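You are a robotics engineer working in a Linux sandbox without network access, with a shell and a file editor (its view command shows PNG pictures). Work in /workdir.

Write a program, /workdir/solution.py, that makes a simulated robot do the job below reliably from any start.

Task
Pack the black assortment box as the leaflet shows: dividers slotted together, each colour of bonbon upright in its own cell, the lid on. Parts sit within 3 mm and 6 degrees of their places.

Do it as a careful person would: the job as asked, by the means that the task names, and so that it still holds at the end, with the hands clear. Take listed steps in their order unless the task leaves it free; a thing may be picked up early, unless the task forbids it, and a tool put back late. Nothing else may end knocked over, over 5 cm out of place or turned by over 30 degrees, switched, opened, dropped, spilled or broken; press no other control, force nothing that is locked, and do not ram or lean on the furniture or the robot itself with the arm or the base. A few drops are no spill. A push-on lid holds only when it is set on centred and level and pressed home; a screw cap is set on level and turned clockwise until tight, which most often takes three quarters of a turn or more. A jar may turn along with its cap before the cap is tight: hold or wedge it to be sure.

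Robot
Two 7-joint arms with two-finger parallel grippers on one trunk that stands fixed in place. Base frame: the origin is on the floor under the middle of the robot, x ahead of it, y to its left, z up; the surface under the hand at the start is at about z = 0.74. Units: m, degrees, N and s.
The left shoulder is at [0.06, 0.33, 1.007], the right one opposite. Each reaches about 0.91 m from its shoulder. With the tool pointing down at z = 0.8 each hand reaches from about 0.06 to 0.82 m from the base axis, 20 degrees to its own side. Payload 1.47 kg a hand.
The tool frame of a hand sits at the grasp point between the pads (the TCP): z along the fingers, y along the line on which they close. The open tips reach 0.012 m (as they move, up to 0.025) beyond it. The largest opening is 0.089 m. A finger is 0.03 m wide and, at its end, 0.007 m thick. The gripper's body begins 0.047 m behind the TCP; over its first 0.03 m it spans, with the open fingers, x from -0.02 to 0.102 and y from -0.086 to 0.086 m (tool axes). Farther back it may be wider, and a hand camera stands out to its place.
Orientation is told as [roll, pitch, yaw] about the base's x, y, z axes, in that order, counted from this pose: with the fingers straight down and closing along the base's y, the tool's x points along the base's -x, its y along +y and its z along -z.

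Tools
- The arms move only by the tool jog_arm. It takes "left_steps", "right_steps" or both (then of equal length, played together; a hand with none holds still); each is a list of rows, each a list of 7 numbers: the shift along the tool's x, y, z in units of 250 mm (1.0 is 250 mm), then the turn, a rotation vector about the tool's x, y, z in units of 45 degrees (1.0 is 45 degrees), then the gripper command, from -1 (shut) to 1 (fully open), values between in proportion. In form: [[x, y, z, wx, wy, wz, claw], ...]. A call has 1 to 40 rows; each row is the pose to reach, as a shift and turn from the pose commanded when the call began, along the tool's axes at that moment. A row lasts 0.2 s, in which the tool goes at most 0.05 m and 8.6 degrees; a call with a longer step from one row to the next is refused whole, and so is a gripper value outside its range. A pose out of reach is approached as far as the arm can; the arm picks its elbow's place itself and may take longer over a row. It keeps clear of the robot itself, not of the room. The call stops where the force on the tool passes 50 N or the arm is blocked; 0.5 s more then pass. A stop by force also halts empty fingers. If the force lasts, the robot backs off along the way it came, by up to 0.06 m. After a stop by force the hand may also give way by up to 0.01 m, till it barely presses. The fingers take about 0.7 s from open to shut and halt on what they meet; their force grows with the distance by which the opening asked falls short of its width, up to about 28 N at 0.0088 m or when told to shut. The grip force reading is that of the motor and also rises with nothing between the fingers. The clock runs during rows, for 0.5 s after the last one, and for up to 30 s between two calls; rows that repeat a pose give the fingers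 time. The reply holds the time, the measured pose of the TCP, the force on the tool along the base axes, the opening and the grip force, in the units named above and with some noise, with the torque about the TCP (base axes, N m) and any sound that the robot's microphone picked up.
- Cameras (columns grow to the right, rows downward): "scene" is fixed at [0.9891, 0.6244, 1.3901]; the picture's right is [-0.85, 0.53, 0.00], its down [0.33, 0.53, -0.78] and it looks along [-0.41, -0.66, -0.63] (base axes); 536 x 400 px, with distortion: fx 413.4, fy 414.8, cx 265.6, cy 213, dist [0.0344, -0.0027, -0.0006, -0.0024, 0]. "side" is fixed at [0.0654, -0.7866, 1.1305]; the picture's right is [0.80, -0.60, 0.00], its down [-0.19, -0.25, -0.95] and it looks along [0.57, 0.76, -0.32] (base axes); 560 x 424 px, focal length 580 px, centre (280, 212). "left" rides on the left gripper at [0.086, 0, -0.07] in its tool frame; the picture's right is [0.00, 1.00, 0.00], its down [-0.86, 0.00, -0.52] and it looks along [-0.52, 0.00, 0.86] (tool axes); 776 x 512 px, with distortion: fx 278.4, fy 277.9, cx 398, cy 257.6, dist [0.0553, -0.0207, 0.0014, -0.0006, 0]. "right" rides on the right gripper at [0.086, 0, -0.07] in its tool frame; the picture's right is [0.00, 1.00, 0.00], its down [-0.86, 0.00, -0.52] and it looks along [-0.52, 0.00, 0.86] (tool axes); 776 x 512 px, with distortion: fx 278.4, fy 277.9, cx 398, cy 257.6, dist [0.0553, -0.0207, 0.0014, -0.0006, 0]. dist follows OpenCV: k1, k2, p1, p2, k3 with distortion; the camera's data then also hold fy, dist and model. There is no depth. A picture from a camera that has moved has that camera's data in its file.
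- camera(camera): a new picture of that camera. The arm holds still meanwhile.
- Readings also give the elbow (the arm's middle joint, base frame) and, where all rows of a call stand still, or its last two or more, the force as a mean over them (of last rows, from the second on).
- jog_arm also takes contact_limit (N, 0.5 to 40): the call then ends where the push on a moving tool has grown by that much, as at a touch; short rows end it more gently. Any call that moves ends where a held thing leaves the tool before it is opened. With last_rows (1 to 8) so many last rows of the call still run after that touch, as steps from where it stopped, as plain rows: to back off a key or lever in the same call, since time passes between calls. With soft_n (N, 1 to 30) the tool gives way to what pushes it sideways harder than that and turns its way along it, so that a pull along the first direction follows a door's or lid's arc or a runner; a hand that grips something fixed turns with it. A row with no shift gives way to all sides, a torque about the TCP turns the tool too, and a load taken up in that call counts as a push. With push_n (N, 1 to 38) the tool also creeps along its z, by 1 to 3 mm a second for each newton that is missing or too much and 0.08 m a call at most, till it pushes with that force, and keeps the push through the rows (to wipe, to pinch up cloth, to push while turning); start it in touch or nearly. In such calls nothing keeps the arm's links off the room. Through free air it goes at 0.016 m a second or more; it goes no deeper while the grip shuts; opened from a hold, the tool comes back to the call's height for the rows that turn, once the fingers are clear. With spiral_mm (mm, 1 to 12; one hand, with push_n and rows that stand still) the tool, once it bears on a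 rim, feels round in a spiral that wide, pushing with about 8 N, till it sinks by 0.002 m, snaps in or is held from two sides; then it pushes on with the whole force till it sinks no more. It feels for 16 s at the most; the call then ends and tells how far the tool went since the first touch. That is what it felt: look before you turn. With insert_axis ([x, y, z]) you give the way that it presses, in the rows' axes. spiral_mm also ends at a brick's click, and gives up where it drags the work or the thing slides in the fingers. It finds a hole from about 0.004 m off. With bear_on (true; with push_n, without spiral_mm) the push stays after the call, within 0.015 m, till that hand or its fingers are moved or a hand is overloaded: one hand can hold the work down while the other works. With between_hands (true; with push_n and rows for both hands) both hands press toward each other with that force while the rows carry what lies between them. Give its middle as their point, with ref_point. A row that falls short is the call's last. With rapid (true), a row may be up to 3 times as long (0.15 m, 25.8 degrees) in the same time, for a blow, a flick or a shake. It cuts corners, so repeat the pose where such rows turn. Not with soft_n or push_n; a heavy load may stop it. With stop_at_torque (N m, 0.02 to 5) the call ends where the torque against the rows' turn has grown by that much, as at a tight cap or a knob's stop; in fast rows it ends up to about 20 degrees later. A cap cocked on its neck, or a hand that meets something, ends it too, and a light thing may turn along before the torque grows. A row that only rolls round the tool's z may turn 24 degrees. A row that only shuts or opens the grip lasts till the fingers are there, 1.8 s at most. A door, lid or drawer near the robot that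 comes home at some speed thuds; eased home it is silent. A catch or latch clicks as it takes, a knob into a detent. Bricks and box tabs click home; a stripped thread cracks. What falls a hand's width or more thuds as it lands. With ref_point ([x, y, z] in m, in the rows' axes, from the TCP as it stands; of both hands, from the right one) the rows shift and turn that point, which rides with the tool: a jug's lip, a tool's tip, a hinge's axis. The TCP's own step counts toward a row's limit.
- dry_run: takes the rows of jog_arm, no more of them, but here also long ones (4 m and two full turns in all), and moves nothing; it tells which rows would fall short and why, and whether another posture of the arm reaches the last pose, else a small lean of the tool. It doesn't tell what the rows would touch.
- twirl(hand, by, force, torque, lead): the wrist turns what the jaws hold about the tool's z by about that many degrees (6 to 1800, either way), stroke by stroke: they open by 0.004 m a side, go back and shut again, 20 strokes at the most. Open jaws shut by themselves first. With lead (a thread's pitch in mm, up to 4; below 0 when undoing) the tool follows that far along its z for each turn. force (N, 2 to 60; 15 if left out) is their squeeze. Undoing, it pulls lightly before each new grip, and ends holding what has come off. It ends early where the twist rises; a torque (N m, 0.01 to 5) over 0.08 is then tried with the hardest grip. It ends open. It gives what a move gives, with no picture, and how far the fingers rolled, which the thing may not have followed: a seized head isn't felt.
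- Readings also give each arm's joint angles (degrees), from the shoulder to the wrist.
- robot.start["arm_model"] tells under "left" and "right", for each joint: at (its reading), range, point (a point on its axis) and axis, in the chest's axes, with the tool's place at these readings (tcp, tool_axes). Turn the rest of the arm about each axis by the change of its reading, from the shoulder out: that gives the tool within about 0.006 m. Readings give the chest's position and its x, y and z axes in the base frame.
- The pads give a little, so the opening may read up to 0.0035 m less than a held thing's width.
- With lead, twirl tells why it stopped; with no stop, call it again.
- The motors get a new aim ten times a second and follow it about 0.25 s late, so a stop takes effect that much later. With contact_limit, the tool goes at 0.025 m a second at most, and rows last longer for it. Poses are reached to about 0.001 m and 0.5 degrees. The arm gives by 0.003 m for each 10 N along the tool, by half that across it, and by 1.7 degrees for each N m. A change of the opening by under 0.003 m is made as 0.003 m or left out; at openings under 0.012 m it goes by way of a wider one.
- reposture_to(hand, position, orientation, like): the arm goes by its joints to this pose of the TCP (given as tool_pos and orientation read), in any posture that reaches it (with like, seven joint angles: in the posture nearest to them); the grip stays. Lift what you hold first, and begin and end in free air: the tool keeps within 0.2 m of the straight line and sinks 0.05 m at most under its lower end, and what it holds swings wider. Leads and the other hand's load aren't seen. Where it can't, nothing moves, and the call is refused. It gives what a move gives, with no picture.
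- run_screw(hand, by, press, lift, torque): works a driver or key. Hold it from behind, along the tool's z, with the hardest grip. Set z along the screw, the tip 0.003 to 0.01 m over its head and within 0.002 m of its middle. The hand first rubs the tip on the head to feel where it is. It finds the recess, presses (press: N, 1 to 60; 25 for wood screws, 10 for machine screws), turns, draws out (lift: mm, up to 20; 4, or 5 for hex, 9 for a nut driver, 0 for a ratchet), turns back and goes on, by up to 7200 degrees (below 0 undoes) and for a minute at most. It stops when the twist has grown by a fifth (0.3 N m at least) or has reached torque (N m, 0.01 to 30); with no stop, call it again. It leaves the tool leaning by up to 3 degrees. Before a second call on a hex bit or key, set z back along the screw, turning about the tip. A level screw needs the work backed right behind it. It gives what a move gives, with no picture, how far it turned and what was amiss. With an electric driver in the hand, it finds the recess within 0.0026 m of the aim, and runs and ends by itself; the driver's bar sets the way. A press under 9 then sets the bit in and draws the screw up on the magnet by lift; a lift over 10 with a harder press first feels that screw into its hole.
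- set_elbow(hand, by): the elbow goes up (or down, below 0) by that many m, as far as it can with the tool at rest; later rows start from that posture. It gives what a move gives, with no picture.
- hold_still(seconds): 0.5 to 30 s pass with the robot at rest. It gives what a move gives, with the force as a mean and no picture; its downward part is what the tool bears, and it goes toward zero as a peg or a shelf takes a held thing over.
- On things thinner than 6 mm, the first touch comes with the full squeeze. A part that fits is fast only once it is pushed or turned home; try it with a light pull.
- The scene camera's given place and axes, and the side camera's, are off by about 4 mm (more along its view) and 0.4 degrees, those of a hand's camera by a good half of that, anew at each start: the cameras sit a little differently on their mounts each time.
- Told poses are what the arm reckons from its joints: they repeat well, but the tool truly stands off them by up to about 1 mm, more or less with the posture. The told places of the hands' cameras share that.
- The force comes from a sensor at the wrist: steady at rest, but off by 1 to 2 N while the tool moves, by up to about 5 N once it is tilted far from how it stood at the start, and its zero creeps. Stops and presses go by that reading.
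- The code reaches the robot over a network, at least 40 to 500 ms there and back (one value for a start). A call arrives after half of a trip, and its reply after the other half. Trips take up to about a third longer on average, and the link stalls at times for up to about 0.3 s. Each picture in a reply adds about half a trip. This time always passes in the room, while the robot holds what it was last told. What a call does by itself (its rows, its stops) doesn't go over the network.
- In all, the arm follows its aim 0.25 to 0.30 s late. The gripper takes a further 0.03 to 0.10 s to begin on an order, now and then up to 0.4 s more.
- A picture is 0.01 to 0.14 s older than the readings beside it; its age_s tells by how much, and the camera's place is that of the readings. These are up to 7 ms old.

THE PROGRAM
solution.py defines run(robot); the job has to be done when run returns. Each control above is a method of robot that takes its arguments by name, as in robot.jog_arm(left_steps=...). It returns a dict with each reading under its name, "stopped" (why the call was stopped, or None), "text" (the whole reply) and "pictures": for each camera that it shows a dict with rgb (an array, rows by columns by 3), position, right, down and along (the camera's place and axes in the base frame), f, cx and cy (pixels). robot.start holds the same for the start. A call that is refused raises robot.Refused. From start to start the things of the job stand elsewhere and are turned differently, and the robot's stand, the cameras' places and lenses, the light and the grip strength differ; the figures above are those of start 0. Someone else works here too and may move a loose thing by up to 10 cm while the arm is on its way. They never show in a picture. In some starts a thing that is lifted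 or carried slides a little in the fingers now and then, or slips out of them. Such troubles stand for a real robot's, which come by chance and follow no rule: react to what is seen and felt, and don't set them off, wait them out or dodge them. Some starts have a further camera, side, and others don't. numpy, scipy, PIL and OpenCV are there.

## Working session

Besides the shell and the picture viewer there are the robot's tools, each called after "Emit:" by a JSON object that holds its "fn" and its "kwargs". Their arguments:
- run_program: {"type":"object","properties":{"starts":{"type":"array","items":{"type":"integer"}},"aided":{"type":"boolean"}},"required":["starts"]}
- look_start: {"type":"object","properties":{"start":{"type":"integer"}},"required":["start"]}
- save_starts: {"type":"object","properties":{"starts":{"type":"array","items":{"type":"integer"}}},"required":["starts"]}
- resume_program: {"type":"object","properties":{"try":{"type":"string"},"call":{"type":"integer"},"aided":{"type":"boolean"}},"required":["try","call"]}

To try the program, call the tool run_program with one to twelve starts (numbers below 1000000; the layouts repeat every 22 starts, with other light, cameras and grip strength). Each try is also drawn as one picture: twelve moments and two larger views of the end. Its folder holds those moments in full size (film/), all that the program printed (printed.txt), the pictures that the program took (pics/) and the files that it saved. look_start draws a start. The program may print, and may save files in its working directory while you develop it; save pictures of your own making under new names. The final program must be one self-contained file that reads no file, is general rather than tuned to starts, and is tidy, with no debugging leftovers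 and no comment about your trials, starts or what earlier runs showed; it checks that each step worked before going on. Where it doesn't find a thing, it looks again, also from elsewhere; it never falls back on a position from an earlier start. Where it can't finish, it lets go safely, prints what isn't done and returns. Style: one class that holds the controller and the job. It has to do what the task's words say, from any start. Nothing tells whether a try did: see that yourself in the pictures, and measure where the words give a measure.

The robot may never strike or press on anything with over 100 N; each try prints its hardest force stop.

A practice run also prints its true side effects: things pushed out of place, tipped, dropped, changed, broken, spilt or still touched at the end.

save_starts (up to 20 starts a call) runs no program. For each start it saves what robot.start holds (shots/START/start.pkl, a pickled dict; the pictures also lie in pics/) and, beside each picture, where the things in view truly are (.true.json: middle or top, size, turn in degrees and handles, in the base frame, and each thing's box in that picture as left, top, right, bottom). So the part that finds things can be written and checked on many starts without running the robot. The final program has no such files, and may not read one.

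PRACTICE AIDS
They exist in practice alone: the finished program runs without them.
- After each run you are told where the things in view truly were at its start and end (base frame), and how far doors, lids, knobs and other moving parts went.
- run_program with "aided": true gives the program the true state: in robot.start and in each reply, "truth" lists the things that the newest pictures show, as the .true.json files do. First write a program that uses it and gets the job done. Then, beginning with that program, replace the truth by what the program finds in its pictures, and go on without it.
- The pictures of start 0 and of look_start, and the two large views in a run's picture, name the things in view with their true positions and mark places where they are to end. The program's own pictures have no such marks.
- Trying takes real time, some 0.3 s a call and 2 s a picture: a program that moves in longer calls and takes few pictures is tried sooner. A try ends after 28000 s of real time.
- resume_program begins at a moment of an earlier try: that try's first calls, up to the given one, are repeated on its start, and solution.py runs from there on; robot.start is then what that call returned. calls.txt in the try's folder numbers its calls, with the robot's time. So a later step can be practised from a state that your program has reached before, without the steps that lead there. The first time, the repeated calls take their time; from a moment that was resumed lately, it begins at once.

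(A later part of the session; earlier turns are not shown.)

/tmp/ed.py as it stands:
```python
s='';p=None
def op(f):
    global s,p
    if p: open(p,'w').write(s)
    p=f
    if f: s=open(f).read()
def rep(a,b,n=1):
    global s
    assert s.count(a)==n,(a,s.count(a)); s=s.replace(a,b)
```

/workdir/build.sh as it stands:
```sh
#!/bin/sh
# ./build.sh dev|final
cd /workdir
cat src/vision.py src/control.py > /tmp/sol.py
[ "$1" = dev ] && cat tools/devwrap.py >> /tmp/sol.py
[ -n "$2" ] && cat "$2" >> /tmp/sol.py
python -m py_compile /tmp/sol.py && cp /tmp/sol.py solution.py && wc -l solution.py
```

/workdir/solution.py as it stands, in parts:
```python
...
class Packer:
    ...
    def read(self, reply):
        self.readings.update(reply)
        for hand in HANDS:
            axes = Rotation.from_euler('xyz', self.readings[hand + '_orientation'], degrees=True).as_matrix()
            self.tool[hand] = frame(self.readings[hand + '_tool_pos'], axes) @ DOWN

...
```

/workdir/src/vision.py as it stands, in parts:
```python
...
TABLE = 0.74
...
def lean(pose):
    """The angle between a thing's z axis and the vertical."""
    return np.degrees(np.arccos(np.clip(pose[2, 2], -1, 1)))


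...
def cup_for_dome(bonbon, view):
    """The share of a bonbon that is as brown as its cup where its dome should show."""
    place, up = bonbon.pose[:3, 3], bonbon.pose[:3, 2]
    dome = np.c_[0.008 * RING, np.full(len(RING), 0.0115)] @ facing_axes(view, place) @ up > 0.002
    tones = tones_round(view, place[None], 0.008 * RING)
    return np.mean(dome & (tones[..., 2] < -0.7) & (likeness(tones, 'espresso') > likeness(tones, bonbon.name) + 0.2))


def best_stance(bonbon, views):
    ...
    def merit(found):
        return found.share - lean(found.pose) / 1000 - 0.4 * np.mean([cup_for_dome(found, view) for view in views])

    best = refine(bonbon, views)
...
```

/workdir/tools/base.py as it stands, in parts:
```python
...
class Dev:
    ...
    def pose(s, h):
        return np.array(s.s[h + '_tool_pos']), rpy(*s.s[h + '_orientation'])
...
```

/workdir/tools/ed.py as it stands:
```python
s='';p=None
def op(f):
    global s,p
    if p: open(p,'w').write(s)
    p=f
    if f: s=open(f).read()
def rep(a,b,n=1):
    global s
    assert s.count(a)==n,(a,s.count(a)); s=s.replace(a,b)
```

```bash
cd /workdir && sed -n 430,860p src/control.py
```

```text
    def locate(self, name):
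        """The surest sighting of a thing; without one, looks where it was last and then all over the table."""
        if not self.surest(name, 0.6) and name in self.last_seen and name in FLAVOURS:
            self.search_box(name)
        if not self.surest(name, 0.6) and name in self.last_seen:
            self.search(name, self.last_seen[name])
        for stations, votes in zip(ROUNDS, (0.6, 0.6, 0.0)):
            if not self.surest(name, votes):
                self.park()
                for views in self.survey(stations).values():
                    self.go_through(name, views)
        thing = self.surest(name, 0.0)
        if not thing:
            raise RuntimeError(f'the {name} was not found')
        return thing

    # Planning

    def room(self, tool):
        """How far the hand is from the leaflet, which leans back, and from other big things."""
        points = apply(tool, BODY_POINTS)
        return read_map(self.to_tall, points - 0.3 * (points[:, 2:] - TABLE) * X).min() - MAP_CELL

    def strain(self, hand, tool):
        """The cost of a tool pose for an arm: reach, twist and room."""
        low, high = posture(hand, tool), posture(hand, tool @ frame(-HOVER * Z))
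        return (3 * shortfall(min(low.spare, high.spare) - 0.003, 0.025) + 2 * shortfall(165 - abs(low.twist), 70)
                + 4 * shortfall(self.room(tool) - 0.002, 0.04) - 1.5 * min(low.spare, 0.15)
                + shortfall(apply(tool, BODY_POINTS)[:, 2].min() - TABLE - 0.03, 0.025))

    def crowding(self, thing, grip):
        """The cost of the hand coming near other things in a grip, or of trying a failed grip again."""
        tool = thing.pose @ grip.pose
        fingers, body = apply(tool, finger_points(grip.wide)), apply(tool, BODY_POINTS)
        others = [other for other in self.obstacles() if not is_same(other, thing)]
        nearest = min(distance_to(other, np.r_[fingers, body]).min() for other in others)
        failures = [cost for bad, cost in self.bad_grips
                    if apart(tool, bad) < 0.008 and (tool[:3, :3] * bad[:3, :3]).sum() > 2.8]
        low = np.maximum(read_map(self.to_low, fingers), fingers[:, 2] - TABLE - 0.014)
        return (5 * (1 - min(nearest, 0.016) / 0.016) ** 2 + 4 * (1 - low / 0.014).clip(0).mean()
                + 2 * shortfall(fingers[:, 2].min() - TABLE + 0.004, 0.01)
                + 2 * ((low == 0) & (fingers[:, 2] < TABLE + 0.003)).any()
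                + (np.degrees(tool[2, 1]) / 5) ** 2 * (thing.name in FLAVOURS) + sum(failures))

    def plan(self, thing, grips, places):
        """The cheapest hand, grip and place in the box for a thing."""
        plans = [Record(name=thing.name, hand=hand, grip=grip, cost=cost + self.strain(hand, thing.pose @ grip.pose))
                 for grip in grips for cost in [grip.cost + self.crowding(thing, grip)] for hand in grip.hands]
        best = None
        for plan in sorted(plans, key=lambda plan: plan.cost):
            if best and plan.cost > best.cost + 0.3:
                break
            if not plan.grip.makeshift:
                cost, plan.place = min(((self.strain(plan.hand, self.box @ place @ plan.grip.pose), place)
                                        for place in places), key=lambda pair: pair[0])
                plan.cost += cost
            best = plan if not best or plan.cost < best.cost else best
        return best

    # Taking and letting go

    def fetch(self, name, places):
        """Finds a thing and gets it into a hand so that it can go to one of the places."""
        for _ in range(20):
            thing = self.locate(name)
            plan = self.plan(thing, grips_for(thing), places)
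            if plan.cost > HOPELESS:
                self.forget(thing)
                if name == 'lid':
                    self.draw_nearer(thing)
                continue
            self.last_seen[name] = thing.pose[:3, 3]
            self.park(but=plan.hand)
            load = self.take(thing, plan)
            if load and load.grip.makeshift:
                load = self.hand_over(load, places) if name in DIVIDERS else None
                if not load:
                    self.start_afresh(name, plan.hand)
            if load:
                return load
        raise RuntimeError(f'the {name} could not be gripped')

    def draw_nearer(self, lid):
        """Sets shut fingers lightly on the near edge of a lid whose bow is out of reach, and slides it this way."""
        middle = lid.pose[:3, 3]
        hand = nearer_hand(middle)
        out = unit((middle - SHOULDERS[hand]) * (1, 1, 0))
        to_edge = 1 / max(abs(out @ lid.pose[:3, :2]) / np.subtract(BLOCKS['lid'][:2], 0.02))
        tips = pointing(middle - to_edge * out, bearing(out) + 180, 55)
        tool = with_tips_at(tips @ frame(-tip_depth(0) * Z), 0, middle[2] + LID_TOP)
        if self.strain(hand, tool) > HOPELESS:
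            return
        self.park(but=hand)
        self.gap[hand] = 0.0
        if self.travel(hand, raised(tool, 0.015)):
            self.move(hand, raised(tool, -0.006), 0.002, contact_limit=2)
            self.move(hand, raised(self.aim[hand], -0.001))
            self.move(hand, frame(-0.06 * out) @ self.aim[hand], 0.005)
        self.move(hand, raised(self.aim[hand], 0.03), 0.01)
        self.gap[hand] = OPEN / 2
        self.last_seen['lid'] = middle - 0.06 * out

    def take(self, thing, plan, in_sight=1.0):
        """Studies a thing from above and again with the fingers round it, then grips it. Returns the load."""
        hand, grip = plan.hand, plan.grip
        self.gap[hand] = grip.wide
        if not self.travel(hand, thing.pose @ grip.pose @ frame(-HOVER * Z)):
            self.bad_grips.append((thing.pose @ grip.pose, 3.0))
            return None
        self.bad_grips.append((thing.pose @ grip.pose, 0.4))
        view = self.look(hand)
        seen = self.confirm(thing, view, in_sight)
        if not seen:
            return None
        if self.crowding(seen, grip) > self.crowding(thing, grip) + 2:
            self.remember(seen)
            return None
        goal = seen.pose @ grip.pose @ frame(-0.005 * (grip.width == HIGH) * Z)
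        near = self.path(hand, goal @ frame(-0.032 * Z), 0.01)
        reached = self.jog({hand: near + self.path(hand, goal, 0.005, near[-1])}, contact_limit=4)
        seen = self.study(seen, [view, self.look(hand)], grip)
        if seen.share < 0.55 * in_sight:
            self.forget(*self.sightings_of(thing))
        elif not lean_alike(seen.pose, thing.pose):
            self.remember(seen)
        elif reached and self.close_on(hand, seen.pose @ grip.pose, grip):
            self.forget(*self.sightings_of(seen))
            self.loads[hand] = changed(plan, held=self.squared(inv(self.tool[hand]) @ seen.pose, grip))
            return self.loads[hand]
        else:
            self.remember(seen)
            self.bad_grips += [(seen.pose @ grip.pose @ turn(Z, flip), 3.0) for flip in (0, 180)]
        self.let_go(hand, grip.wide)
        return None

    def confirm(self, thing, view, in_sight):
        """The thing as a close view shows it, if it is still where it was thought to be."""
        near = [other for other in self.notice(view) if is_same(other, thing, 0.015)]
        seen = refine(thing, [view], (8, 5, 3, 2))
        if thing.name in FLAVOURS:
            seen = near[0] if near else best_stance(seen, [view])
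            known = near or lean(seen.pose) > 100 or has_its_colour(seen, view)
            if known and seen.share > 0.55 and apart(seen.pose, thing.pose) < 0.015:
                return shifted(thing, seen)
        elif seen.share > 0.65 * in_sight and seen.doubt[0] < 0.0022 and apart(seen.pose, thing.pose) < 0.012:
            return seen
        self.forget(*self.sightings_of(thing))
        if near:
            self.remember(near[0])
        return None

    @staticmethod
    def study(thing, views, grip):
        """The thing as two close views show it; a bonbon keeps its axes unless it leans otherwise than thought."""
        if thing.name in FLAVOURS:
            seen = best_stance(thing, views)
            return shifted(thing, seen) if lean_alike(seen.pose, thing.pose) else seen
        seen = refine(thing, views)
        seen.share = max(seen.share, refine(seen, views[-1:]).share)
        return right_way_up(seen, views) if grip.width == HIGH else seen

    def close_on(self, hand, goal, grip):
        """Centres the fingers and closes them; True if they then hold the thing's width.

        Round a lying divider the tips bear lightly on the table, or they would ride up on its thin edges.
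        """
        if grip.width == HIGH:
            self.settle(hand, goal @ frame(-0.004 * Z), 0.001)
            self.move(hand, goal @ frame(0.002 * Z), 0.0008, contact_limit=1.5)
            self.move(hand, self.aim[hand] @ frame(0.0012 * Z))
        elif not self.settle(hand, goal, 0.001):
            return False
        self.set_gap(hand, grip.tight)
        return self.holding(hand, grip)

    def holding(self, hand, grip):
        gap = self.readings[hand + '_finger_gap']
        return max(grip.tight + 0.0008, grip.width - 0.004) < gap < grip.width + 0.003

    @staticmethod
    def squared(held, grip):
        """A pose in the hand once the fingers have centred the thing and squared it up."""
        meant = inv(grip.pose)
        change = Rotation.from_matrix(held[:3, :3] @ meant[:3, :3].T).as_rotvec(degrees=True)
        return frame((held[0, 3], meant[1, 3], held[2, 3]), (turn(Y, change[1]) @ meant)[:3, :3])

    def hand_over(self, load, places):
        """Passes a divider that is held by its edges to the other hand, which takes it by its faces."""
        giver, side = load.hand, HANDS[load.hand]
        taker = next(hand for hand in HANDS if hand != giver)
        self.move(giver, self.aim[giver] @ frame(-0.012 * Z), 0.004)
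        meeting = frame((0.46, 0.015 * side, TABLE + 0.12)) @ turn(X, -45 * side) @ pointing((0, 0, 0), 180)
        grips = [changed(grip, hands=(taker,)) for grip in face_grips(load.name)
                 for tool in [meeting @ load.held @ grip.pose]
                 if tool[0, 0] > 0.98 and abs(tool[0, 3] - meeting[0, 3]) > 0.03]
        if not (grips and self.holding(giver, load.grip) and self.travel(giver, meeting)
                and self.holding(giver, load.grip)):
            return None
        thing = Record(name=load.name, pose=self.tool[giver] @ load.held, hidden=0.0)
        passed = self.take(thing, self.plan(thing, grips, places), in_sight=0.55)
        self.forget(*self.sightings_of(thing))
        if passed:
            self.let_go(giver, 0.034)
        self.rest(giver if passed else taker)
        return passed

    def let_go(self, hand, gap):
        self.loads.pop(hand, None)
        self.set_gap(hand, gap)
        self.move(hand, self.aim[hand] @ frame(-0.045 * Z), 0.015)

    def set_down(self, load):
        """Puts a held thing on a free spot of the table: upright, or on its side where the wrist can't right it."""
        def cost(tool):
            angle = lean(tool @ load.held)
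            return self.strain(hand, tool) + (angle if angle < 40 else 48 + abs(angle - 90)) / 8 - lean(tool) / 100

        hand, spots = load.hand, table_grid(0.02).reshape(-1, 3)
        free = np.min([read_map(self.to_low, spots)] + [distance_to(thing, spots) for thing in self.obstacles()], 0)
        spot = spots[np.argmax(free.clip(0, 0.09) - 0.15 * norm(spots - (0.48, self.tool[hand][1, 3], TABLE), axis=1))]
        origin = spot + 0.016 * (load.name in FLAVOURS) * Z
        tools = [pointing((0, 0, 0), yaw, tilt) for yaw in range(0, 360, 30) for tilt in range(-20, 55, 5)]
        goal = min((frame(origin - (tool @ load.held)[:3, 3]) @ tool for tool in tools), key=cost)
        if self.travel(hand, raised(goal, 0.015)):
            self.move(hand, raised(goal, -0.006), 0.0015, contact_limit=2)

    def empty(self, hand):
        """Sets down what a hand still holds and opens it."""
        load = self.loads.get(hand)
        if load and self.holding(hand, load.grip):
            self.set_down(load)
        if load:
            self.let_go(hand, load.grip.wide)

    def start_afresh(self, name, hand):
        """After a slip or a failed try: frees the hand and looks for the thing where it was last."""
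        self.empty(hand)
        self.last_seen[name] = self.tool[hand][:3, 3]
        self.search(name, self.last_seen[name])

    # Putting things into the box

    def carry(self, load, height):
        """Brings a load over its place and sees how it lies in the hand. Returns the box's pose, or None."""
        hand = load.hand
        if not self.travel(hand, self.over(self.box, load, height)) or not self.holding(hand, load.grip):
            return None
        view = self.look(hand)
        if load.name not in FLAVOURS:
            slack = (3, 2, 2, 2, 2, 1) if load.name == 'lid' else (3, 0.3, 0.7, 0, 0, 0.3)
            held = fit_thing(load.name, load.held, [changed(view, camera=self.mount[hand])], slack, (12, 6, 3, 2))
            load.held = held.pose if held.share > 0.6 else load.held
        box = self.refit_box(view)
        return box.pose if box.seen or load.name == 'lid' else None

    @staticmethod
    def over(box, load, height):
        """The tool pose that holds a load at this height over its place."""
        return raised(box @ load.place, height) @ inv(load.held)

    def slide_home(self, load, shifts, force):
        """Lowers a divider or the lid into its seat, a little to one side wherever it meets the rim."""
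        hand = load.hand
        for shift in shifts:
            box = self.carry(load, 0.034)
            if box is None:
                return False
            aim = frame((box @ load.place)[:3, :3] @ (*shift, 0) / 1000) @ box
            self.move(hand, self.over(aim, load, 0.021), 0.005)
            self.move(hand, self.over(aim, load, -0.005), 0.0015, contact_limit=3)
            if (self.tool[hand] - self.over(aim, load, 0))[2, 3] < 0.012:
                self.move(hand, raised(self.aim[hand], -0.014), 0.002, contact_limit=force)
                if (self.tool[hand] - self.over(aim, load, 0))[2, 3] < 0.007:
                    self.let_go(hand, load.grip.width + 0.012)
                    return self.is_seated(load)
        return False

    def is_seated(self, load):
        """Whether the top of a divider or of the lid is where it belongs, seen from one side or else the other."""
        for aside in sorted(apply(self.box @ load.place, [-0.03 * Y, 0.03 * Y]), key=norm):
            view = self.look_down(load.hand, aside, 0.2)
            if load.name == 'lid':
                seat, slack = self.box @ load.place, (2, 2, 3, 1, 2, 2)
            else:
                seat, slack = self.refit_box(view).pose @ load.place, (0.7, 0.7, 3, 0, 3, 1)
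            seen = fit_thing(load.name, seat, [view], slack, hidden=HIGH)
            if seen.share > 0.65 and abs(seen.pose - seat)[:3, 3].max() < 0.004 and lean(seen.pose) < 5:
                return True
        return False

    def drop_in(self, load):
        """Lets a bonbon go with the finger tips just over the dividers, as no cell has room for them."""
        hand = load.hand
        box = self.carry(load, 0.036)
        if box is None:
            return False
        goal = with_tips_at(self.over(box, load, 0), load.grip.width, box[2, 3] + FLOOR + HIGH + 0.0018)
        self.move(hand, goal, 0.004, contact_limit=4)
        if not self.settle(hand, goal, (0.0005, 0.0005, 0.001)) or not self.holding(hand, load.grip):
            return False
        self.let_go(hand, 0.03)
        return self.centre(hand, load.name)

    def centre(self, hand, name):
        """Looks down into a bonbon's cell and pushes it to the middle; True once it is seen upright there."""
        misses = 0
        for pushes in range(7):
            view = self.look_down(hand, (self.box @ CELLS[name])[:3, 3] - 0.012 * misses * X, 0.18)
            seat = self.refit_box(view).pose @ CELLS[name]
            offset = offset_in_cell(name, seat, view)
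            if offset is None:
                misses += 1
            elif norm(offset) < 0.0016 + 0.00015 * pushes:
                return True
            else:
                hand = self.nudge(seat[:3, 3], offset)
            if misses == 3:
                break
        return False

    def straddle(self, place, way, gap):
        """Sets a hand's fingers along a way about a place in a cell, just over the dividers.

        Returns the hand, the pose meant for it and whether it got there.
        """
        tips = place[2] - DOME_HEIGHT + HIGH + 0.0012
        hand, tool = min(((hand, with_tips_at(pointing(place, bearing(way) + side), gap, tips))
                          for hand in HANDS for side in (-90, 90)), key=lambda pair: self.strain(*pair))
        self.park(but=hand)
        self.gap[hand] = gap
        there = self.travel(hand, raised(tool, 0.015)) and self.move(hand, tool, 0.003, contact_limit=3)
        return hand, tool, there and self.settle(hand, tool, 0.0006)

    def nudge(self, middle, offset):
        """Pushes a bonbon back by its offset with one finger tip. Returns the hand used."""
        hand, _, there = self.straddle(middle + offset, offset, 0.026)
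        if there:
            self.move(hand, frame(-offset - 0.0053 * unit(offset)) @ self.aim[hand], 0.001, contact_limit=3)
        self.move(hand, frame(0.02 * Z + 0.004 * unit(offset)) @ self.aim[hand], 0.005)
        return hand

    def lift_out(self, name, middle, shift):
        """Takes a bonbon from a cell to the table.

        One finger pushes it to the wall and works its way down behind it. Then the hand rolls, so
        that this finger gets under the bonbon's middle while the other stays over the low rim.
        """
        def way():
            return (low - self.aim[hand])[:3, 3]

        out = self.box[:3, 1] * np.sign((middle - self.box[:3, 3]) @ self.box[:3, 1])
        grip = grip_at(pointing((0, 0, 0.002), 0), 0.034, 0.03, 2 * DOME, 0)
        hand, tool, there = self.straddle(middle + shift * out, out, grip.wide)
        low = frame((0.0063 - shift) * out + (RIM - FLOOR - HIGH - 0.0004) * Z) @ tool
        for back in (0.007, 0.004, 0.003):
            if there and way()[2] < -0.002:
                self.move(hand, frame((way() @ out + 0.0065) * out) @ self.aim[hand], 0.0015, contact_limit=3)
                self.move(hand, frame(np.clip(way() @ out, -back, 0) * out) @ self.aim[hand], 0.002)
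                self.move(hand, raised(self.aim[hand], way()[2]), 0.001, contact_limit=3)
        if there and way()[2] >= -0.002:
            tips = frame(middle + 0.005 * out + 0.002 * Z, (turn(np.cross(out, Z), 10) @ tool)[:3, :3])
            self.gap[hand] = grip.tight
            self.move(hand, tips @ frame(-tip_depth(grip.tight) * Z), 0.001, contact_limit=3)
            while grip.tight > 0.022 and self.squeeze(hand) < 2:
                grip.tight -= 0.003
                self.set_gap(hand, grip.tight)
            grip.width = self.readings[hand + '_finger_gap']
        if self.holding(hand, grip):
            self.loads[hand] = Record(name=name, hand=hand, grip=grip, held=inv(grip.pose))
            self.move(hand, raised(self.aim[hand], 0.025), 0.004)
            self.start_afresh(name, hand)
        else:
            self.let_go(hand, grip.wide)

    def squeeze(self, hand):
        """The force with which both fingers press on a thing."""
        return self.readings[hand + '_grasp_force'] - abs(self.readings[hand + '_wrist_force'] @ self.tool[hand][:3, 1])

    def check_cells(self):
        """One look at all the cells, and a closer one wherever it leaves a doubt. A fallen lid comes off first."""
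        if apart(self.locate('lid').pose, self.box) < 0.12:
            self.start_afresh('lid', self.fetch('lid', [frame(), turn(Z, 180)]).hand)
        view = self.look_down('left', self.box[:3, 3], 0.18)
        box = self.refit_box(view).pose
        for name, seat in CELLS.items():
            offset = offset_in_cell(name, box @ seat, view)
            if (offset is None or norm(offset) > 0.0019) and not self.centre('left', name):
                raise RuntimeError(f'the {name} no longer stands in the middle of its cell')

    def put(self, name, seat):
        """One step of the leaflet, tried afresh until the part is seen in its seat."""
        yaws = range(0, 360, 30 if name in FLAVOURS else 180)
        for _ in range(6):
            if name == 'lid':
                self.check_cells()
            load = self.fetch(name, [seat @ turn(Z, yaw) for yaw in yaws])
            if name in FLAVOURS:
                placed = self.drop_in(load)
            elif name in DIVIDERS:
                placed = self.slide_home(load, [(0, 0), (1.1, 0), (-1.1, 0), (2.4, 0), (-2.4, 0)], 6)
            else:
                placed = self.slide_home(load, [(0, 0), (1.5, 1.5), (-1.5, -1.5), (1.5, -1.5), (-1.5, 1.5)], 16)
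            if placed:
                return
            self.start_afresh(name, load.hand)
            if name in FLAVOURS and not self.surest(name, 0.6) and self.centre(load.hand, name):
                return
        raise RuntimeError(f'the {name} would not go into its place')

    def pack(self):
        """Follows the leaflet; where a step can't be finished, lets go and tells what is left."""
        try:
            self.get_bearings()
            for name, seat in STEPS:
                self.put(name, seat)
                self.done.append((name, seat))
        except (RuntimeError, self.robot.Refused) as trouble:
            print(f'Stopped: {trouble}. Not done: ' + ', '.join(name for name, _ in STEPS[len(self.done):]) + '.')
        if self.to_tall is not None:
            for hand in HANDS:
                self.empty(hand)
            self.park()


def run(robot):
    Packer(robot).pack()
```

```bash
cd /workdir && python3 - <<'E'
exec(open('tools/ed.py').read())
op('src/vision.py')
rep("""        return found.share - lean(found.pose) / 1000 - 0.4 * np.mean([cup_for_dome(found, view) for view in views])
""","""        sunk = max(0.0, TABLE + 0.008 - found.pose[2, 3])
        brown = np.mean([cup_for_dome(found, view) for view in views])
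        return found.share - lean(found.pose) / 1000 - 0.4 * brown - 50 * sunk
""")
op(None)
E
./build.sh final && awk 'length>120' solution.py | wc -l && python3 -c "import solution" && grep -c "^class " solution.py && grep -n "print\|open(\|imwrite\|truth" solution.py; cp solution.py tools/final_051.py; python3 -m pyflakes solution.py 2>&1 | head; wc -l solution.py
```

```text
1500 solution.py
0
1
1492:            print(f'Stopped: {trouble}. Not done: ' + ', '.join(name for name, _ in STEPS[len(self.done):]) + '.')
python3.13: No module named pyflakes
1500 solution.py
```

Emit:
{"fn": "run_program", "kwargs": {"starts": [135,136,137,138,139,140,141,142,143,144,145,146]}}

```text
start 135: the program ran to its end; ended at 375 s after 183 calls; force stops 0; side effects: none; picture: runs/051_start135/film.png
truly, at the start (base frame, m): long divider middle [0.588, 0.276, 0.755], turned -103.0 degrees; short divider middle [0.51, 0.293, 0.755], turned -103.0 degrees; short divider middle [0.549, 0.285, 0.755], turned -103.0 degrees; lemon bonbon middle [0.783, -0.102, 0.753], turned 72.0 degrees; espresso bonbon middle [0.584, -0.09, 0.761], turned 138.0 degrees; cherry bonbon middle [0.672, -0.054, 0.753], turned -100.0 degrees; apricot bonbon middle [0.499, -0.317, 0.753], turned 23.0 degrees; coconut bonbon middle [0.561, -0.218, 0.757], turned -105.0 degrees; lime bonbon middle [0.428, 0.004, 0.753], turned 35.0 degrees; clear gift lid middle [0.804, 0.277, 0.766], turned -112.0 degrees; divider holder middle [0.549, 0.285, 0.746], turned -103.0 degrees; rose bonbon middle [0.602, -0.158, 0.761], turned -90.0 degrees; marble slab middle [0.633, -0.185, 0.744], turned -90.0 degrees; blueberry bonbon middle [0.664, -0.212, 0.761], turned -90.0 degrees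; assortment box middle [0.653, 0.06, 0.751], turned -90.0 degrees
truly, at the end (base frame, m): long divider middle [0.654, 0.059, 0.757], turned 90.0 degrees; short divider middle [0.655, 0.08, 0.757], turned 180.0 degrees; short divider middle [0.654, 0.038, 0.757], turned 180.0 degrees; lemon bonbon middle [0.674, 0.018, 0.759], turned 42.0 degrees; espresso bonbon middle [0.633, 0.018, 0.759], turned 45.0 degrees; cherry bonbon middle [0.676, 0.102, 0.759], turned -39.0 degrees; apricot bonbon middle [0.633, 0.059, 0.759], turned 179.0 degrees; coconut bonbon middle [0.633, 0.102, 0.759], turned -51.0 degrees; lime bonbon middle [0.675, 0.059, 0.759], turned -144.0 degrees; clear gift lid middle [0.655, 0.059, 0.772], turned -90.0 degrees; divider holder middle [0.55, 0.284, 0.746], turned -103.0 degrees; rose bonbon middle [0.602, -0.158, 0.761], turned -90.0 degrees; blueberry bonbon middle [0.664, -0.212, 0.761], turned -90.0 degrees; marble slab middle [0.633, -0.185, 0.744], turned -90.0 degrees

start 136: the program ran to its end; ended at 348 s after 183 calls; force stops 0; side effects: none; picture: runs/051_start136/film.png
truly, at the start (base frame, m): long divider middle [0.625, 0.169, 0.755], turned -103.0 degrees; short divider middle [0.547, 0.187, 0.755], turned -103.0 degrees; short divider middle [0.586, 0.178, 0.755], turned -103.0 degrees; lemon bonbon middle [0.717, -0.04, 0.753], turned -48.0 degrees; espresso bonbon middle [0.489, 0.002, 0.753], turned 165.0 degrees; cherry bonbon middle [0.421, -0.117, 0.753], turned -171.0 degrees; apricot bonbon middle [0.436, -0.193, 0.753], turned 14.0 degrees; coconut bonbon middle [0.721, -0.187, 0.753], turned -122.0 degrees; lime bonbon middle [0.611, -0.478, 0.753], turned -111.0 degrees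; clear gift lid middle [0.774, 0.239, 0.766], turned -160.0 degrees; rose bonbon middle [0.552, -0.258, 0.761], turned -90.0 degrees; blueberry bonbon middle [0.614, -0.312, 0.761], turned -90.0 degrees; marble slab middle [0.583, -0.285, 0.744], turned -90.0 degrees; divider holder middle [0.586, 0.178, 0.746], turned -103.0 degrees; assortment box middle [0.603, -0.04, 0.751], turned -90.0 degrees
truly, at the end (base frame, m): long divider middle [0.604, -0.041, 0.757], turned -90.0 degrees; short divider middle [0.604, -0.02, 0.757], turned 0.0 degrees; short divider middle [0.604, -0.062, 0.757], turned 0.0 degrees; lemon bonbon middle [0.626, -0.083, 0.759], turned -88.0 degrees; espresso bonbon middle [0.582, -0.082, 0.759], turned 78.0 degrees; cherry bonbon middle [0.624, 0.002, 0.759], turned 75.0 degrees; apricot bonbon middle [0.583, -0.04, 0.759], turned -44.0 degrees; coconut bonbon middle [0.583, 0.001, 0.759], turned -8.0 degrees; lime bonbon middle [0.625, -0.041, 0.759], turned 72.0 degrees; clear gift lid middle [0.605, -0.042, 0.772], turned 90.0 degrees; rose bonbon middle [0.552, -0.258, 0.761], turned -90.0 degrees; blueberry bonbon middle [0.614, -0.312, 0.761], turned -90.0 degrees; marble slab middle [0.583, -0.285, 0.744], turned -90.0 degrees; divider holder middle [0.589, 0.177, 0.746], turned -103.0 degrees

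start 137: the program ran to its end; ended at 381 s after 193 calls; force stops 0; side effects: none; picture: runs/051_start137/film.png
truly, at the start (base frame, m): long divider middle [0.59, 0.277, 0.755], turned -107.0 degrees; short divider middle [0.514, 0.301, 0.755], turned -107.0 degrees; short divider middle [0.552, 0.289, 0.755], turned -107.0 degrees; lemon bonbon middle [0.4, -0.178, 0.753], turned -110.0 degrees; espresso bonbon middle [0.747, -0.127, 0.753], turned 64.0 degrees; cherry bonbon middle [0.499, -0.112, 0.753], turned 136.0 degrees; apricot bonbon middle [0.494, 0.146, 0.753], turned 38.0 degrees; coconut bonbon middle [0.797, -0.349, 0.753], turned 94.0 degrees; lime bonbon middle [0.543, 0.085, 0.753], turned -59.0 degrees; clear gift lid middle [0.738, 0.366, 0.766], turned -68.0 degrees; divider holder middle [0.552, 0.289, 0.746], turned -107.0 degrees; rose bonbon middle [0.602, -0.158, 0.761], turned -90.0 degrees; assortment box middle [0.653, 0.06, 0.751], turned -90.0 degrees; marble slab middle [0.633, -0.185, 0.744], turned -90.0 degrees; blueberry bonbon middle [0.664, -0.212, 0.761], turned -90.0 degrees
truly, at the end (base frame, m): long divider middle [0.654, 0.059, 0.757], turned 90.0 degrees; short divider middle [0.654, 0.081, 0.757], turned -180.0 degrees; short divider middle [0.654, 0.038, 0.757], turned 180.0 degrees; lemon bonbon middle [0.675, 0.017, 0.759], turned 42.0 degrees; espresso bonbon middle [0.634, 0.018, 0.759], turned 59.0 degrees; cherry bonbon middle [0.674, 0.102, 0.759], turned 81.0 degrees; apricot bonbon middle [0.633, 0.059, 0.759], turned -171.0 degrees; coconut bonbon middle [0.633, 0.101, 0.759], turned 155.0 degrees; lime bonbon middle [0.675, 0.059, 0.759], turned 94.0 degrees;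 clear gift lid middle [0.655, 0.059, 0.772], turned -90.0 degrees; divider holder middle [0.552, 0.289, 0.746], turned -107.0 degrees; rose bonbon middle [0.602, -0.158, 0.761], turned -90.0 degrees; blueberry bonbon middle [0.664, -0.212, 0.761], turned -90.0 degrees; marble slab middle [0.633, -0.185, 0.744], turned -90.0 degrees

start 138: the program ran to its end; ended at 293 s after 156 calls; force stops 0; side effects: none; picture: runs/051_start138/film.png
truly, at the start (base frame, m): long divider middle [0.63, 0.314, 0.755], turned -64.0 degrees; short divider middle [0.558, 0.279, 0.755], turned -64.0 degrees; short divider middle [0.594, 0.297, 0.755], turned -64.0 degrees; lemon bonbon middle [0.449, 0.051, 0.753], turned -3.0 degrees; espresso bonbon middle [0.717, -0.012, 0.753], turned 5.0 degrees; cherry bonbon middle [0.486, -0.274, 0.753], turned -96.0 degrees; apricot bonbon middle [0.502, 0.07, 0.753], turned -78.0 degrees; coconut bonbon middle [0.493, -0.127, 0.753], turned -7.0 degrees; lime bonbon middle [0.704, -0.228, 0.753], turned 164.0 degrees; clear gift lid middle [0.843, 0.292, 0.766], turned 168.0 degrees; rose bonbon middle [0.552, -0.108, 0.761], turned -90.0 degrees; marble slab middle [0.583, -0.135, 0.744], turned -90.0 degrees; blueberry bonbon middle [0.614, -0.162, 0.761], turned -90.0 degrees; assortment box middle [0.603, 0.11, 0.751], turned -90.0 degrees; divider holder middle [0.594, 0.297, 0.746], turned -64.0 degrees
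truly, at the end (base frame, m): long divider middle [0.604, 0.11, 0.757], turned -90.0 degrees; short divider middle [0.604, 0.13, 0.757], turned 0.0 degrees; short divider middle [0.604, 0.088, 0.757], turned 0.0 degrees; lemon bonbon middle [0.626, 0.067, 0.759], turned -125.0 degrees; espresso bonbon middle [0.585, 0.066, 0.759], turned -54.0 degrees; cherry bonbon middle [0.627, 0.152, 0.759], turned -94.0 degrees; apricot bonbon middle [0.584, 0.109, 0.759], turned -46.0 degrees; coconut bonbon middle [0.584, 0.147, 0.759], turned -97.0 degrees; lime bonbon middle [0.626, 0.109, 0.759], turned 174.0 degrees; clear gift lid middle [0.604, 0.108, 0.772], turned 90.0 degrees; divider holder middle [0.594, 0.297, 0.746], turned -64.0 degrees; blueberry bonbon middle [0.614, -0.162, 0.76], turned -90.0 degrees; leaflet middle [0.625, -0.199, 0.794], turned -76.0 degrees; rose bonbon middle [0.552, -0.108, 0.761], turned -90.0 degrees; marble slab middle [0.583, -0.135, 0.744], turned -90.0 degrees

start 139: the program ran to its end; ended at 354 s after 172 calls; force stops 0; side effects: none; picture: runs/051_start139/film.png
truly, at the start (base frame, m): long divider middle [0.624, 0.286, 0.755], turned -67.0 degrees; short divider middle [0.551, 0.255, 0.755], turned -67.0 degrees; short divider middle [0.588, 0.27, 0.755], turned -67.0 degrees; lemon bonbon middle [0.755, 0.077, 0.753], turned -164.0 degrees; espresso bonbon middle [0.533, 0.083, 0.753], turned 156.0 degrees; cherry bonbon middle [0.425, -0.193, 0.753], turned 94.0 degrees; apricot bonbon middle [0.731, -0.206, 0.753], turned -22.0 degrees; coconut bonbon middle [0.493, -0.07, 0.753], turned -168.0 degrees; lime bonbon middle [0.562, -0.324, 0.753], turned -142.0 degrees; clear gift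 lid middle [0.826, 0.349, 0.766], turned 27.0 degrees; divider holder middle [0.588, 0.27, 0.746], turned -67.0 degrees; rose bonbon middle [0.602, -0.158, 0.761], turned -90.0 degrees; marble slab middle [0.633, -0.185, 0.744], turned -90.0 degrees; blueberry bonbon middle [0.664, -0.212, 0.761], turned -90.0 degrees; assortment box middle [0.653, 0.06, 0.751], turned -90.0 degrees
truly, at the end (base frame, m): long divider middle [0.654, 0.061, 0.757], turned -90.0 degrees; short divider middle [0.655, 0.04, 0.757], turned 0.0 degrees; short divider middle [0.655, 0.082, 0.757], turned 0.0 degrees; lemon bonbon middle [0.674, 0.018, 0.759], turned -134.0 degrees; espresso bonbon middle [0.634, 0.019, 0.759], turned 156.0 degrees; cherry bonbon middle [0.675, 0.103, 0.759], turned 0.0 degrees; apricot bonbon middle [0.633, 0.061, 0.759], turned 72.0 degrees; coconut bonbon middle [0.633, 0.102, 0.759], turned 105.0 degrees; lime bonbon middle [0.675, 0.06, 0.759], turned 9.0 degrees; clear gift lid middle [0.655, 0.061, 0.772], turned -90.0 degrees; divider holder middle [0.587, 0.27, 0.746], turned -67.0 degrees; rose bonbon middle [0.602, -0.158, 0.761], turned -90.0 degrees; blueberry bonbon middle [0.664, -0.212, 0.761], turned -90.0 degrees; marble slab middle [0.633, -0.185, 0.744], turned -90.0 degrees

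start 140: the program ran to its end; ended at 362 s after 180 calls; force stops 0; side effects: none; picture: runs/051_start140/film.png
truly, at the start (base frame, m): long divider middle [0.633, 0.353, 0.755], turned -98.0 degrees; short divider middle [0.554, 0.363, 0.755], turned -98.0 degrees; short divider middle [0.594, 0.358, 0.755], turned -98.0 degrees; lemon bonbon middle [0.493, 0.047, 0.753], turned -103.0 degrees; espresso bonbon middle [0.525, -0.015, 0.761], turned 157.0 degrees; cherry bonbon middle [0.686, -0.216, 0.753], turned -73.0 degrees; apricot bonbon middle [0.708, 0.142, 0.753], turned -175.0 degrees; coconut bonbon middle [0.614, 0.241, 0.753], turned 132.0 degrees; lime bonbon middle [0.583, -0.29, 0.753], turned 155.0 degrees; clear gift lid middle [0.791, 0.323, 0.766], turned -162.0 degrees; rose bonbon middle [0.518, -0.092, 0.761], turned -101.0 degrees; marble slab middle [0.543, -0.125, 0.744], turned -101.0 degrees; blueberry bonbon middle [0.569, -0.157, 0.761], turned -101.0 degrees; divider holder middle [0.594, 0.358, 0.746], turned -98.0 degrees; assortment box middle [0.603, 0.11, 0.751], turned -90.0 degrees
truly, at the end (base frame, m): long divider middle [0.604, 0.11, 0.757], turned 90.0 degrees; short divider middle [0.604, 0.131, 0.757], turned 180.0 degrees; short divider middle [0.604, 0.089, 0.757], turned -180.0 degrees; lemon bonbon middle [0.627, 0.068, 0.759], turned 49.0 degrees; espresso bonbon middle [0.583, 0.069, 0.759], turned -145.0 degrees; cherry bonbon middle [0.625, 0.152, 0.759], turned -42.0 degrees; apricot bonbon middle [0.584, 0.111, 0.759], turned -145.0 degrees; coconut bonbon middle [0.583, 0.152, 0.759], turned 133.0 degrees; lime bonbon middle [0.624, 0.109, 0.759], turned -79.0 degrees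; clear gift lid middle [0.605, 0.11, 0.772], turned 90.0 degrees; divider holder middle [0.594, 0.358, 0.746], turned -98.0 degrees; blueberry bonbon middle [0.569, -0.157, 0.761], turned -101.0 degrees; marble slab middle [0.543, -0.125, 0.744], turned -101.0 degrees

start 141: the program ran to its end; ended at 444 s after 217 calls; force stops 0; side effects: none; picture: runs/051_start141/film.png
truly, at the start (base frame, m): long divider middle [0.565, 0.235, 0.755], turned -85.0 degrees; short divider middle [0.485, 0.228, 0.755], turned -85.0 degrees; short divider middle [0.525, 0.231, 0.755], turned -85.0 degrees; lemon bonbon middle [0.468, -0.29, 0.753], turned -29.0 degrees; espresso bonbon middle [0.726, -0.37, 0.753], turned -112.0 degrees; cherry bonbon middle [0.492, -0.083, 0.753], turned 40.0 degrees; apricot bonbon middle [0.57, -0.288, 0.761], turned -124.0 degrees; coconut bonbon middle [0.712, -0.295, 0.753], turned -11.0 degrees; lime bonbon middle [0.648, -0.392, 0.753], turned -48.0 degrees; clear gift lid middle [0.732, 0.297, 0.766], turned -116.0 degrees; assortment box middle [0.603, 0.01, 0.751], turned -90.0 degrees; divider holder middle [0.525, 0.231, 0.746], turned -85.0 degrees; rose bonbon middle [0.572, -0.172, 0.761], turned -86.0 degrees; blueberry bonbon middle [0.638, -0.222, 0.761], turned -86.0 degrees; marble slab middle [0.605, -0.197, 0.744], turned -86.0 degrees
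truly, at the end (base frame, m): long divider middle [0.604, 0.009, 0.757], turned -90.0 degrees; short divider middle [0.605, -0.012, 0.757], turned 0.0 degrees; short divider middle [0.604, 0.03, 0.757], turned 0.0 degrees; lemon bonbon middle [0.625, -0.033, 0.759], turned 119.0 degrees; espresso bonbon middle [0.584, -0.033, 0.759], turned -76.0 degrees; cherry bonbon middle [0.625, 0.051, 0.759], turned -168.0 degrees; apricot bonbon middle [0.583, 0.008, 0.759], turned 25.0 degrees; coconut bonbon middle [0.583, 0.051, 0.759], turned -46.0 degrees; lime bonbon middle [0.625, 0.009, 0.759], turned -40.0 degrees; clear gift lid middle [0.605, 0.008, 0.772], turned 90.0 degrees; divider holder middle [0.525, 0.231, 0.746], turned -85.0 degrees; rose bonbon middle [0.572, -0.172, 0.761], turned -86.0 degrees; blueberry bonbon middle [0.638, -0.222, 0.761], turned -86.0 degrees; marble slab middle [0.605, -0.197, 0.744], turned -86.0 degrees

start 142: the program ran to its end; ended at 339 s after 168 calls; force stops 0; side effects: none; picture: runs/051_start142/film.png
truly, at the start (base frame, m): long divider middle [0.577, 0.128, 0.755], turned -77.0 degrees; short divider middle [0.499, 0.11, 0.755], turned -77.0 degrees; short divider middle [0.538, 0.119, 0.755], turned -77.0 degrees; lemon bonbon middle [0.714, -0.261, 0.753], turned -68.0 degrees; espresso bonbon middle [0.455, -0.119, 0.753], turned 135.0 degrees; cherry bonbon middle [0.701, -0.189, 0.753], turned -68.0 degrees; apricot bonbon middle [0.673, -0.326, 0.753], turned 118.0 degrees; coconut bonbon middle [0.624, -0.561, 0.753], turned 118.0 degrees; lime bonbon middle [0.698, -0.456, 0.753], turned -131.0 degrees; clear gift lid middle [0.704, 0.206, 0.766], turned -112.0 degrees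; rose bonbon middle [0.552, -0.308, 0.761], turned -90.0 degrees; divider holder middle [0.538, 0.119, 0.746], turned -77.0 degrees; marble slab middle [0.583, -0.335, 0.744], turned -90.0 degrees; blueberry bonbon middle [0.614, -0.362, 0.761], turned -90.0 degrees; assortment box middle [0.603, -0.09, 0.751], turned -90.0 degrees
truly, at the end (base frame, m): long divider middle [0.604, -0.09, 0.757], turned -90.0 degrees; short divider middle [0.603, -0.069, 0.757], turned 0.0 degrees; short divider middle [0.604, -0.111, 0.757], turned -180.0 degrees; lemon bonbon middle [0.624, -0.133, 0.759], turned -96.0 degrees; espresso bonbon middle [0.583, -0.132, 0.759], turned 136.0 degrees; cherry bonbon middle [0.624, -0.048, 0.759], turned 81.0 degrees; apricot bonbon middle [0.583, -0.09, 0.759], turned 151.0 degrees; coconut bonbon middle [0.582, -0.047, 0.759], turned 12.0 degrees; lime bonbon middle [0.625, -0.09, 0.759], turned -129.0 degrees; clear gift lid middle [0.604, -0.09, 0.772], turned 90.0 degrees; rose bonbon middle [0.552, -0.308, 0.761], turned -90.0 degrees; marble slab middle [0.583, -0.335, 0.744], turned -90.0 degrees; blueberry bonbon middle [0.614, -0.362, 0.761], turned -90.0 degrees; divider holder middle [0.537, 0.119, 0.746], turned -77.0 degrees

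start 143: the program ran to its end; ended at 312 s after 164 calls; force stops 0; side effects: none; picture: runs/051_start143/film.png
truly, at the start (base frame, m): long divider middle [0.643, 0.325, 0.755], turned -75.0 degrees; short divider middle [0.566, 0.303, 0.755], turned -75.0 degrees; short divider middle [0.605, 0.314, 0.755], turned -75.0 degrees; lemon bonbon middle [0.694, -0.149, 0.753], turned -76.0 degrees; espresso bonbon middle [0.693, -0.25, 0.753], turned -50.0 degrees; cherry bonbon middle [0.386, -0.111, 0.753], turned 177.0 degrees; apricot bonbon middle [0.478, 0.115, 0.753], turned 102.0 degrees; coconut bonbon middle [0.373, -0.064, 0.753], turned 12.0 degrees; lime bonbon middle [0.369, 0.094, 0.753], turned 64.0 degrees; clear gift lid middle [0.871, 0.303, 0.766], turned -83.0 degrees; rose bonbon middle [0.552, -0.108, 0.761], turned -90.0 degrees; marble slab middle [0.583, -0.135, 0.744], turned -90.0 degrees; blueberry bonbon middle [0.614, -0.162, 0.761], turned -90.0 degrees; divider holder middle [0.605, 0.314, 0.746], turned -75.0 degrees; assortment box middle [0.603, 0.11, 0.751], turned -90.0 degrees
truly, at the end (base frame, m): long divider middle [0.604, 0.11, 0.757], turned -90.0 degrees; short divider middle [0.604, 0.131, 0.757], turned 0.0 degrees; short divider middle [0.604, 0.089, 0.757], turned 0.0 degrees; lemon bonbon middle [0.625, 0.068, 0.759], turned -168.0 degrees; espresso bonbon middle [0.583, 0.067, 0.759], turned 95.0 degrees; cherry bonbon middle [0.624, 0.152, 0.759], turned 175.0 degrees; apricot bonbon middle [0.583, 0.11, 0.759], turned 134.0 degrees; coconut bonbon middle [0.584, 0.151, 0.759], turned 42.0 degrees; lime bonbon middle [0.625, 0.11, 0.759], turned -51.0 degrees; clear gift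 lid middle [0.604, 0.109, 0.772], turned -90.0 degrees; divider holder middle [0.605, 0.314, 0.746], turned -75.0 degrees; blueberry bonbon middle [0.614, -0.162, 0.761], turned -90.0 degrees; rose bonbon middle [0.552, -0.108, 0.761], turned -90.0 degrees; marble slab middle [0.583, -0.135, 0.744], turned -90.0 degrees

start 144: the program ran to its end; ended at 322 s after 185 calls; force stops 0; side effects: none; picture: runs/051_start144/film.png
truly, at the start (base frame, m): long divider middle [0.579, 0.144, 0.755], turned -79.0 degrees; short divider middle [0.5, 0.13, 0.755], turned -79.0 degrees; short divider middle [0.54, 0.137, 0.755], turned -79.0 degrees; lemon bonbon middle [0.657, -0.474, 0.753], turned -123.0 degrees; espresso bonbon middle [0.734, -0.239, 0.753], turned -59.0 degrees; cherry bonbon middle [0.448, -0.287, 0.753], turned -60.0 degrees; apricot bonbon middle [0.755, -0.046, 0.753], turned -81.0 degrees; coconut bonbon middle [0.491, -0.178, 0.753], turned -162.0 degrees; lime bonbon middle [0.492, -0.086, 0.753], turned -96.0 degrees; clear gift lid middle [0.793, 0.192, 0.766], turned -12.0 degrees; divider holder middle [0.54, 0.137, 0.746], turned -79.0 degrees; rose bonbon middle [0.602, -0.258, 0.761], turned -90.0 degrees; marble slab middle [0.633, -0.285, 0.744], turned -90.0 degrees; blueberry bonbon middle [0.664, -0.312, 0.761], turned -90.0 degrees; assortment box middle [0.653, -0.04, 0.751], turned -90.0 degrees
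truly, at the end (base frame, m): long divider middle [0.654, -0.042, 0.757], turned -90.0 degrees; short divider middle [0.653, -0.021, 0.757], turned 0.0 degrees; short divider middle [0.653, -0.063, 0.757], turned 0.0 degrees; lemon bonbon middle [0.675, -0.084, 0.759], turned -90.0 degrees; espresso bonbon middle [0.632, -0.083, 0.759], turned -146.0 degrees; cherry bonbon middle [0.675, 0.001, 0.759], turned 91.0 degrees; apricot bonbon middle [0.633, -0.042, 0.759], turned -82.0 degrees; coconut bonbon middle [0.632, 0.001, 0.759], turned -157.0 degrees; lime bonbon middle [0.673, -0.041, 0.759], turned -36.0 degrees; clear gift lid middle [0.654, -0.042, 0.772], turned -90.0 degrees; rose bonbon middle [0.602, -0.258, 0.761], turned -90.0 degrees; marble slab middle [0.633, -0.285, 0.744], turned -90.0 degrees; blueberry bonbon middle [0.664, -0.312, 0.761], turned -90.0 degrees; divider holder middle [0.539, 0.137, 0.746], turned -79.0 degrees

start 145: the program ran to its end; ended at 279 s after 165 calls; force stops 0; side effects: none; picture: runs/051_start145/film.png
truly, at the start (base frame, m): long divider middle [0.651, 0.268, 0.755], turned -71.0 degrees; short divider middle [0.575, 0.242, 0.755], turned -71.0 degrees; short divider middle [0.613, 0.255, 0.755], turned -71.0 degrees; lemon bonbon middle [0.702, 0.123, 0.753], turned 107.0 degrees; espresso bonbon middle [0.465, 0.092, 0.753], turned 144.0 degrees; cherry bonbon middle [0.382, -0.331, 0.753], turned -137.0 degrees; apricot bonbon middle [0.572, -0.302, 0.761], turned 76.0 degrees; coconut bonbon middle [0.458, 0.007, 0.753], turned -92.0 degrees; lime bonbon middle [0.717, -0.075, 0.753], turned -135.0 degrees; clear gift lid middle [0.819, 0.223, 0.766], turned 89.0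 degrees; divider holder middle [0.613, 0.255, 0.746], turned -71.0 degrees; assortment box middle [0.603, 0.01, 0.751], turned -90.0 degrees; rose bonbon middle [0.582, -0.218, 0.761], turned -97.0 degrees; marble slab middle [0.61, -0.249, 0.744], turned -97.0 degrees; blueberry bonbon middle [0.637, -0.279, 0.761], turned -97.0 degrees
truly, at the end (base frame, m): long divider middle [0.604, 0.011, 0.757], turned -90.0 degrees; short divider middle [0.604, 0.032, 0.757], turned 0.0 degrees; short divider middle [0.605, -0.01, 0.757], turned 0.0 degrees; lemon bonbon middle [0.625, -0.031, 0.759], turned 19.0 degrees; espresso bonbon middle [0.583, -0.03, 0.759], turned 83.0 degrees; cherry bonbon middle [0.625, 0.052, 0.759], turned 18.0 degrees; apricot bonbon middle [0.583, 0.012, 0.759], turned 75.0 degrees; coconut bonbon middle [0.583, 0.053, 0.759], turned 52.0 degrees; lime bonbon middle [0.626, 0.01, 0.759], turned -136.0 degrees; clear gift lid middle [0.605, 0.011, 0.772], turned 90.0 degrees; blueberry bonbon middle [0.637, -0.279, 0.761], turned -97.0 degrees; rose bonbon middle [0.582, -0.218, 0.761], turned -97.0 degrees; divider holder middle [0.615, 0.256, 0.746], turned -72.0 degrees; marble slab middle [0.61, -0.249, 0.744], turned -97.0 degrees

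start 146: the program ran to its end; ended at 338 s after 190 calls; force stops 0; side effects: none; picture: runs/051_start146/film.png
truly, at the start (base frame, m): long divider middle [0.594, 0.203, 0.755], turned -84.0 degrees; short divider middle [0.515, 0.194, 0.755], turned -84.0 degrees; short divider middle [0.554, 0.198, 0.755], turned -84.0 degrees; lemon bonbon middle [0.457, 0.077, 0.753], turned -11.0 degrees; espresso bonbon middle [0.723, -0.216, 0.753], turned 3.0 degrees; cherry bonbon middle [0.48, -0.35, 0.753], turned 24.0 degrees; apricot bonbon middle [0.54, -0.371, 0.761], turned 7.0 degrees; coconut bonbon middle [0.461, -0.065, 0.753], turned -123.0 degrees; lime bonbon middle [0.452, -0.01, 0.753], turned 119.0 degrees; clear gift lid middle [0.786, 0.178, 0.766], turned 4.0 degrees; divider holder middle [0.554, 0.198, 0.746], turned -84.0 degrees; rose bonbon middle [0.552, -0.258, 0.761], turned -90.0 degrees; assortment box middle [0.603, -0.04, 0.751], turned -90.0 degrees; marble slab middle [0.583, -0.285, 0.744], turned -90.0 degrees; blueberry bonbon middle [0.614, -0.312, 0.761], turned -90.0 degrees
truly, at the end (base frame, m): long divider middle [0.604, -0.041, 0.757], turned -90.0 degrees; short divider middle [0.604, -0.02, 0.757], turned -1.0 degrees; short divider middle [0.604, -0.063, 0.757], turned 0.0 degrees; lemon bonbon middle [0.624, -0.083, 0.759], turned 25.0 degrees; espresso bonbon middle [0.583, -0.083, 0.759], turned 151.0 degrees; cherry bonbon middle [0.624, 0.001, 0.759], turned 111.0 degrees; apricot bonbon middle [0.583, -0.04, 0.759], turned 32.0 degrees; coconut bonbon middle [0.582, 0.002, 0.759], turned 122.0 degrees; lime bonbon middle [0.624, -0.041, 0.759], turned 31.0 degrees; clear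 gift lid middle [0.604, -0.042, 0.772], turned -90.0 degrees; rose bonbon middle [0.552, -0.258, 0.761], turned -90.0 degrees; blueberry bonbon middle [0.614, -0.312, 0.761], turned -90.0 degrees; marble slab middle [0.583, -0.285, 0.744], turned -90.0 degrees; divider holder middle [0.553, 0.198, 0.746], turned -84.0 degrees
```

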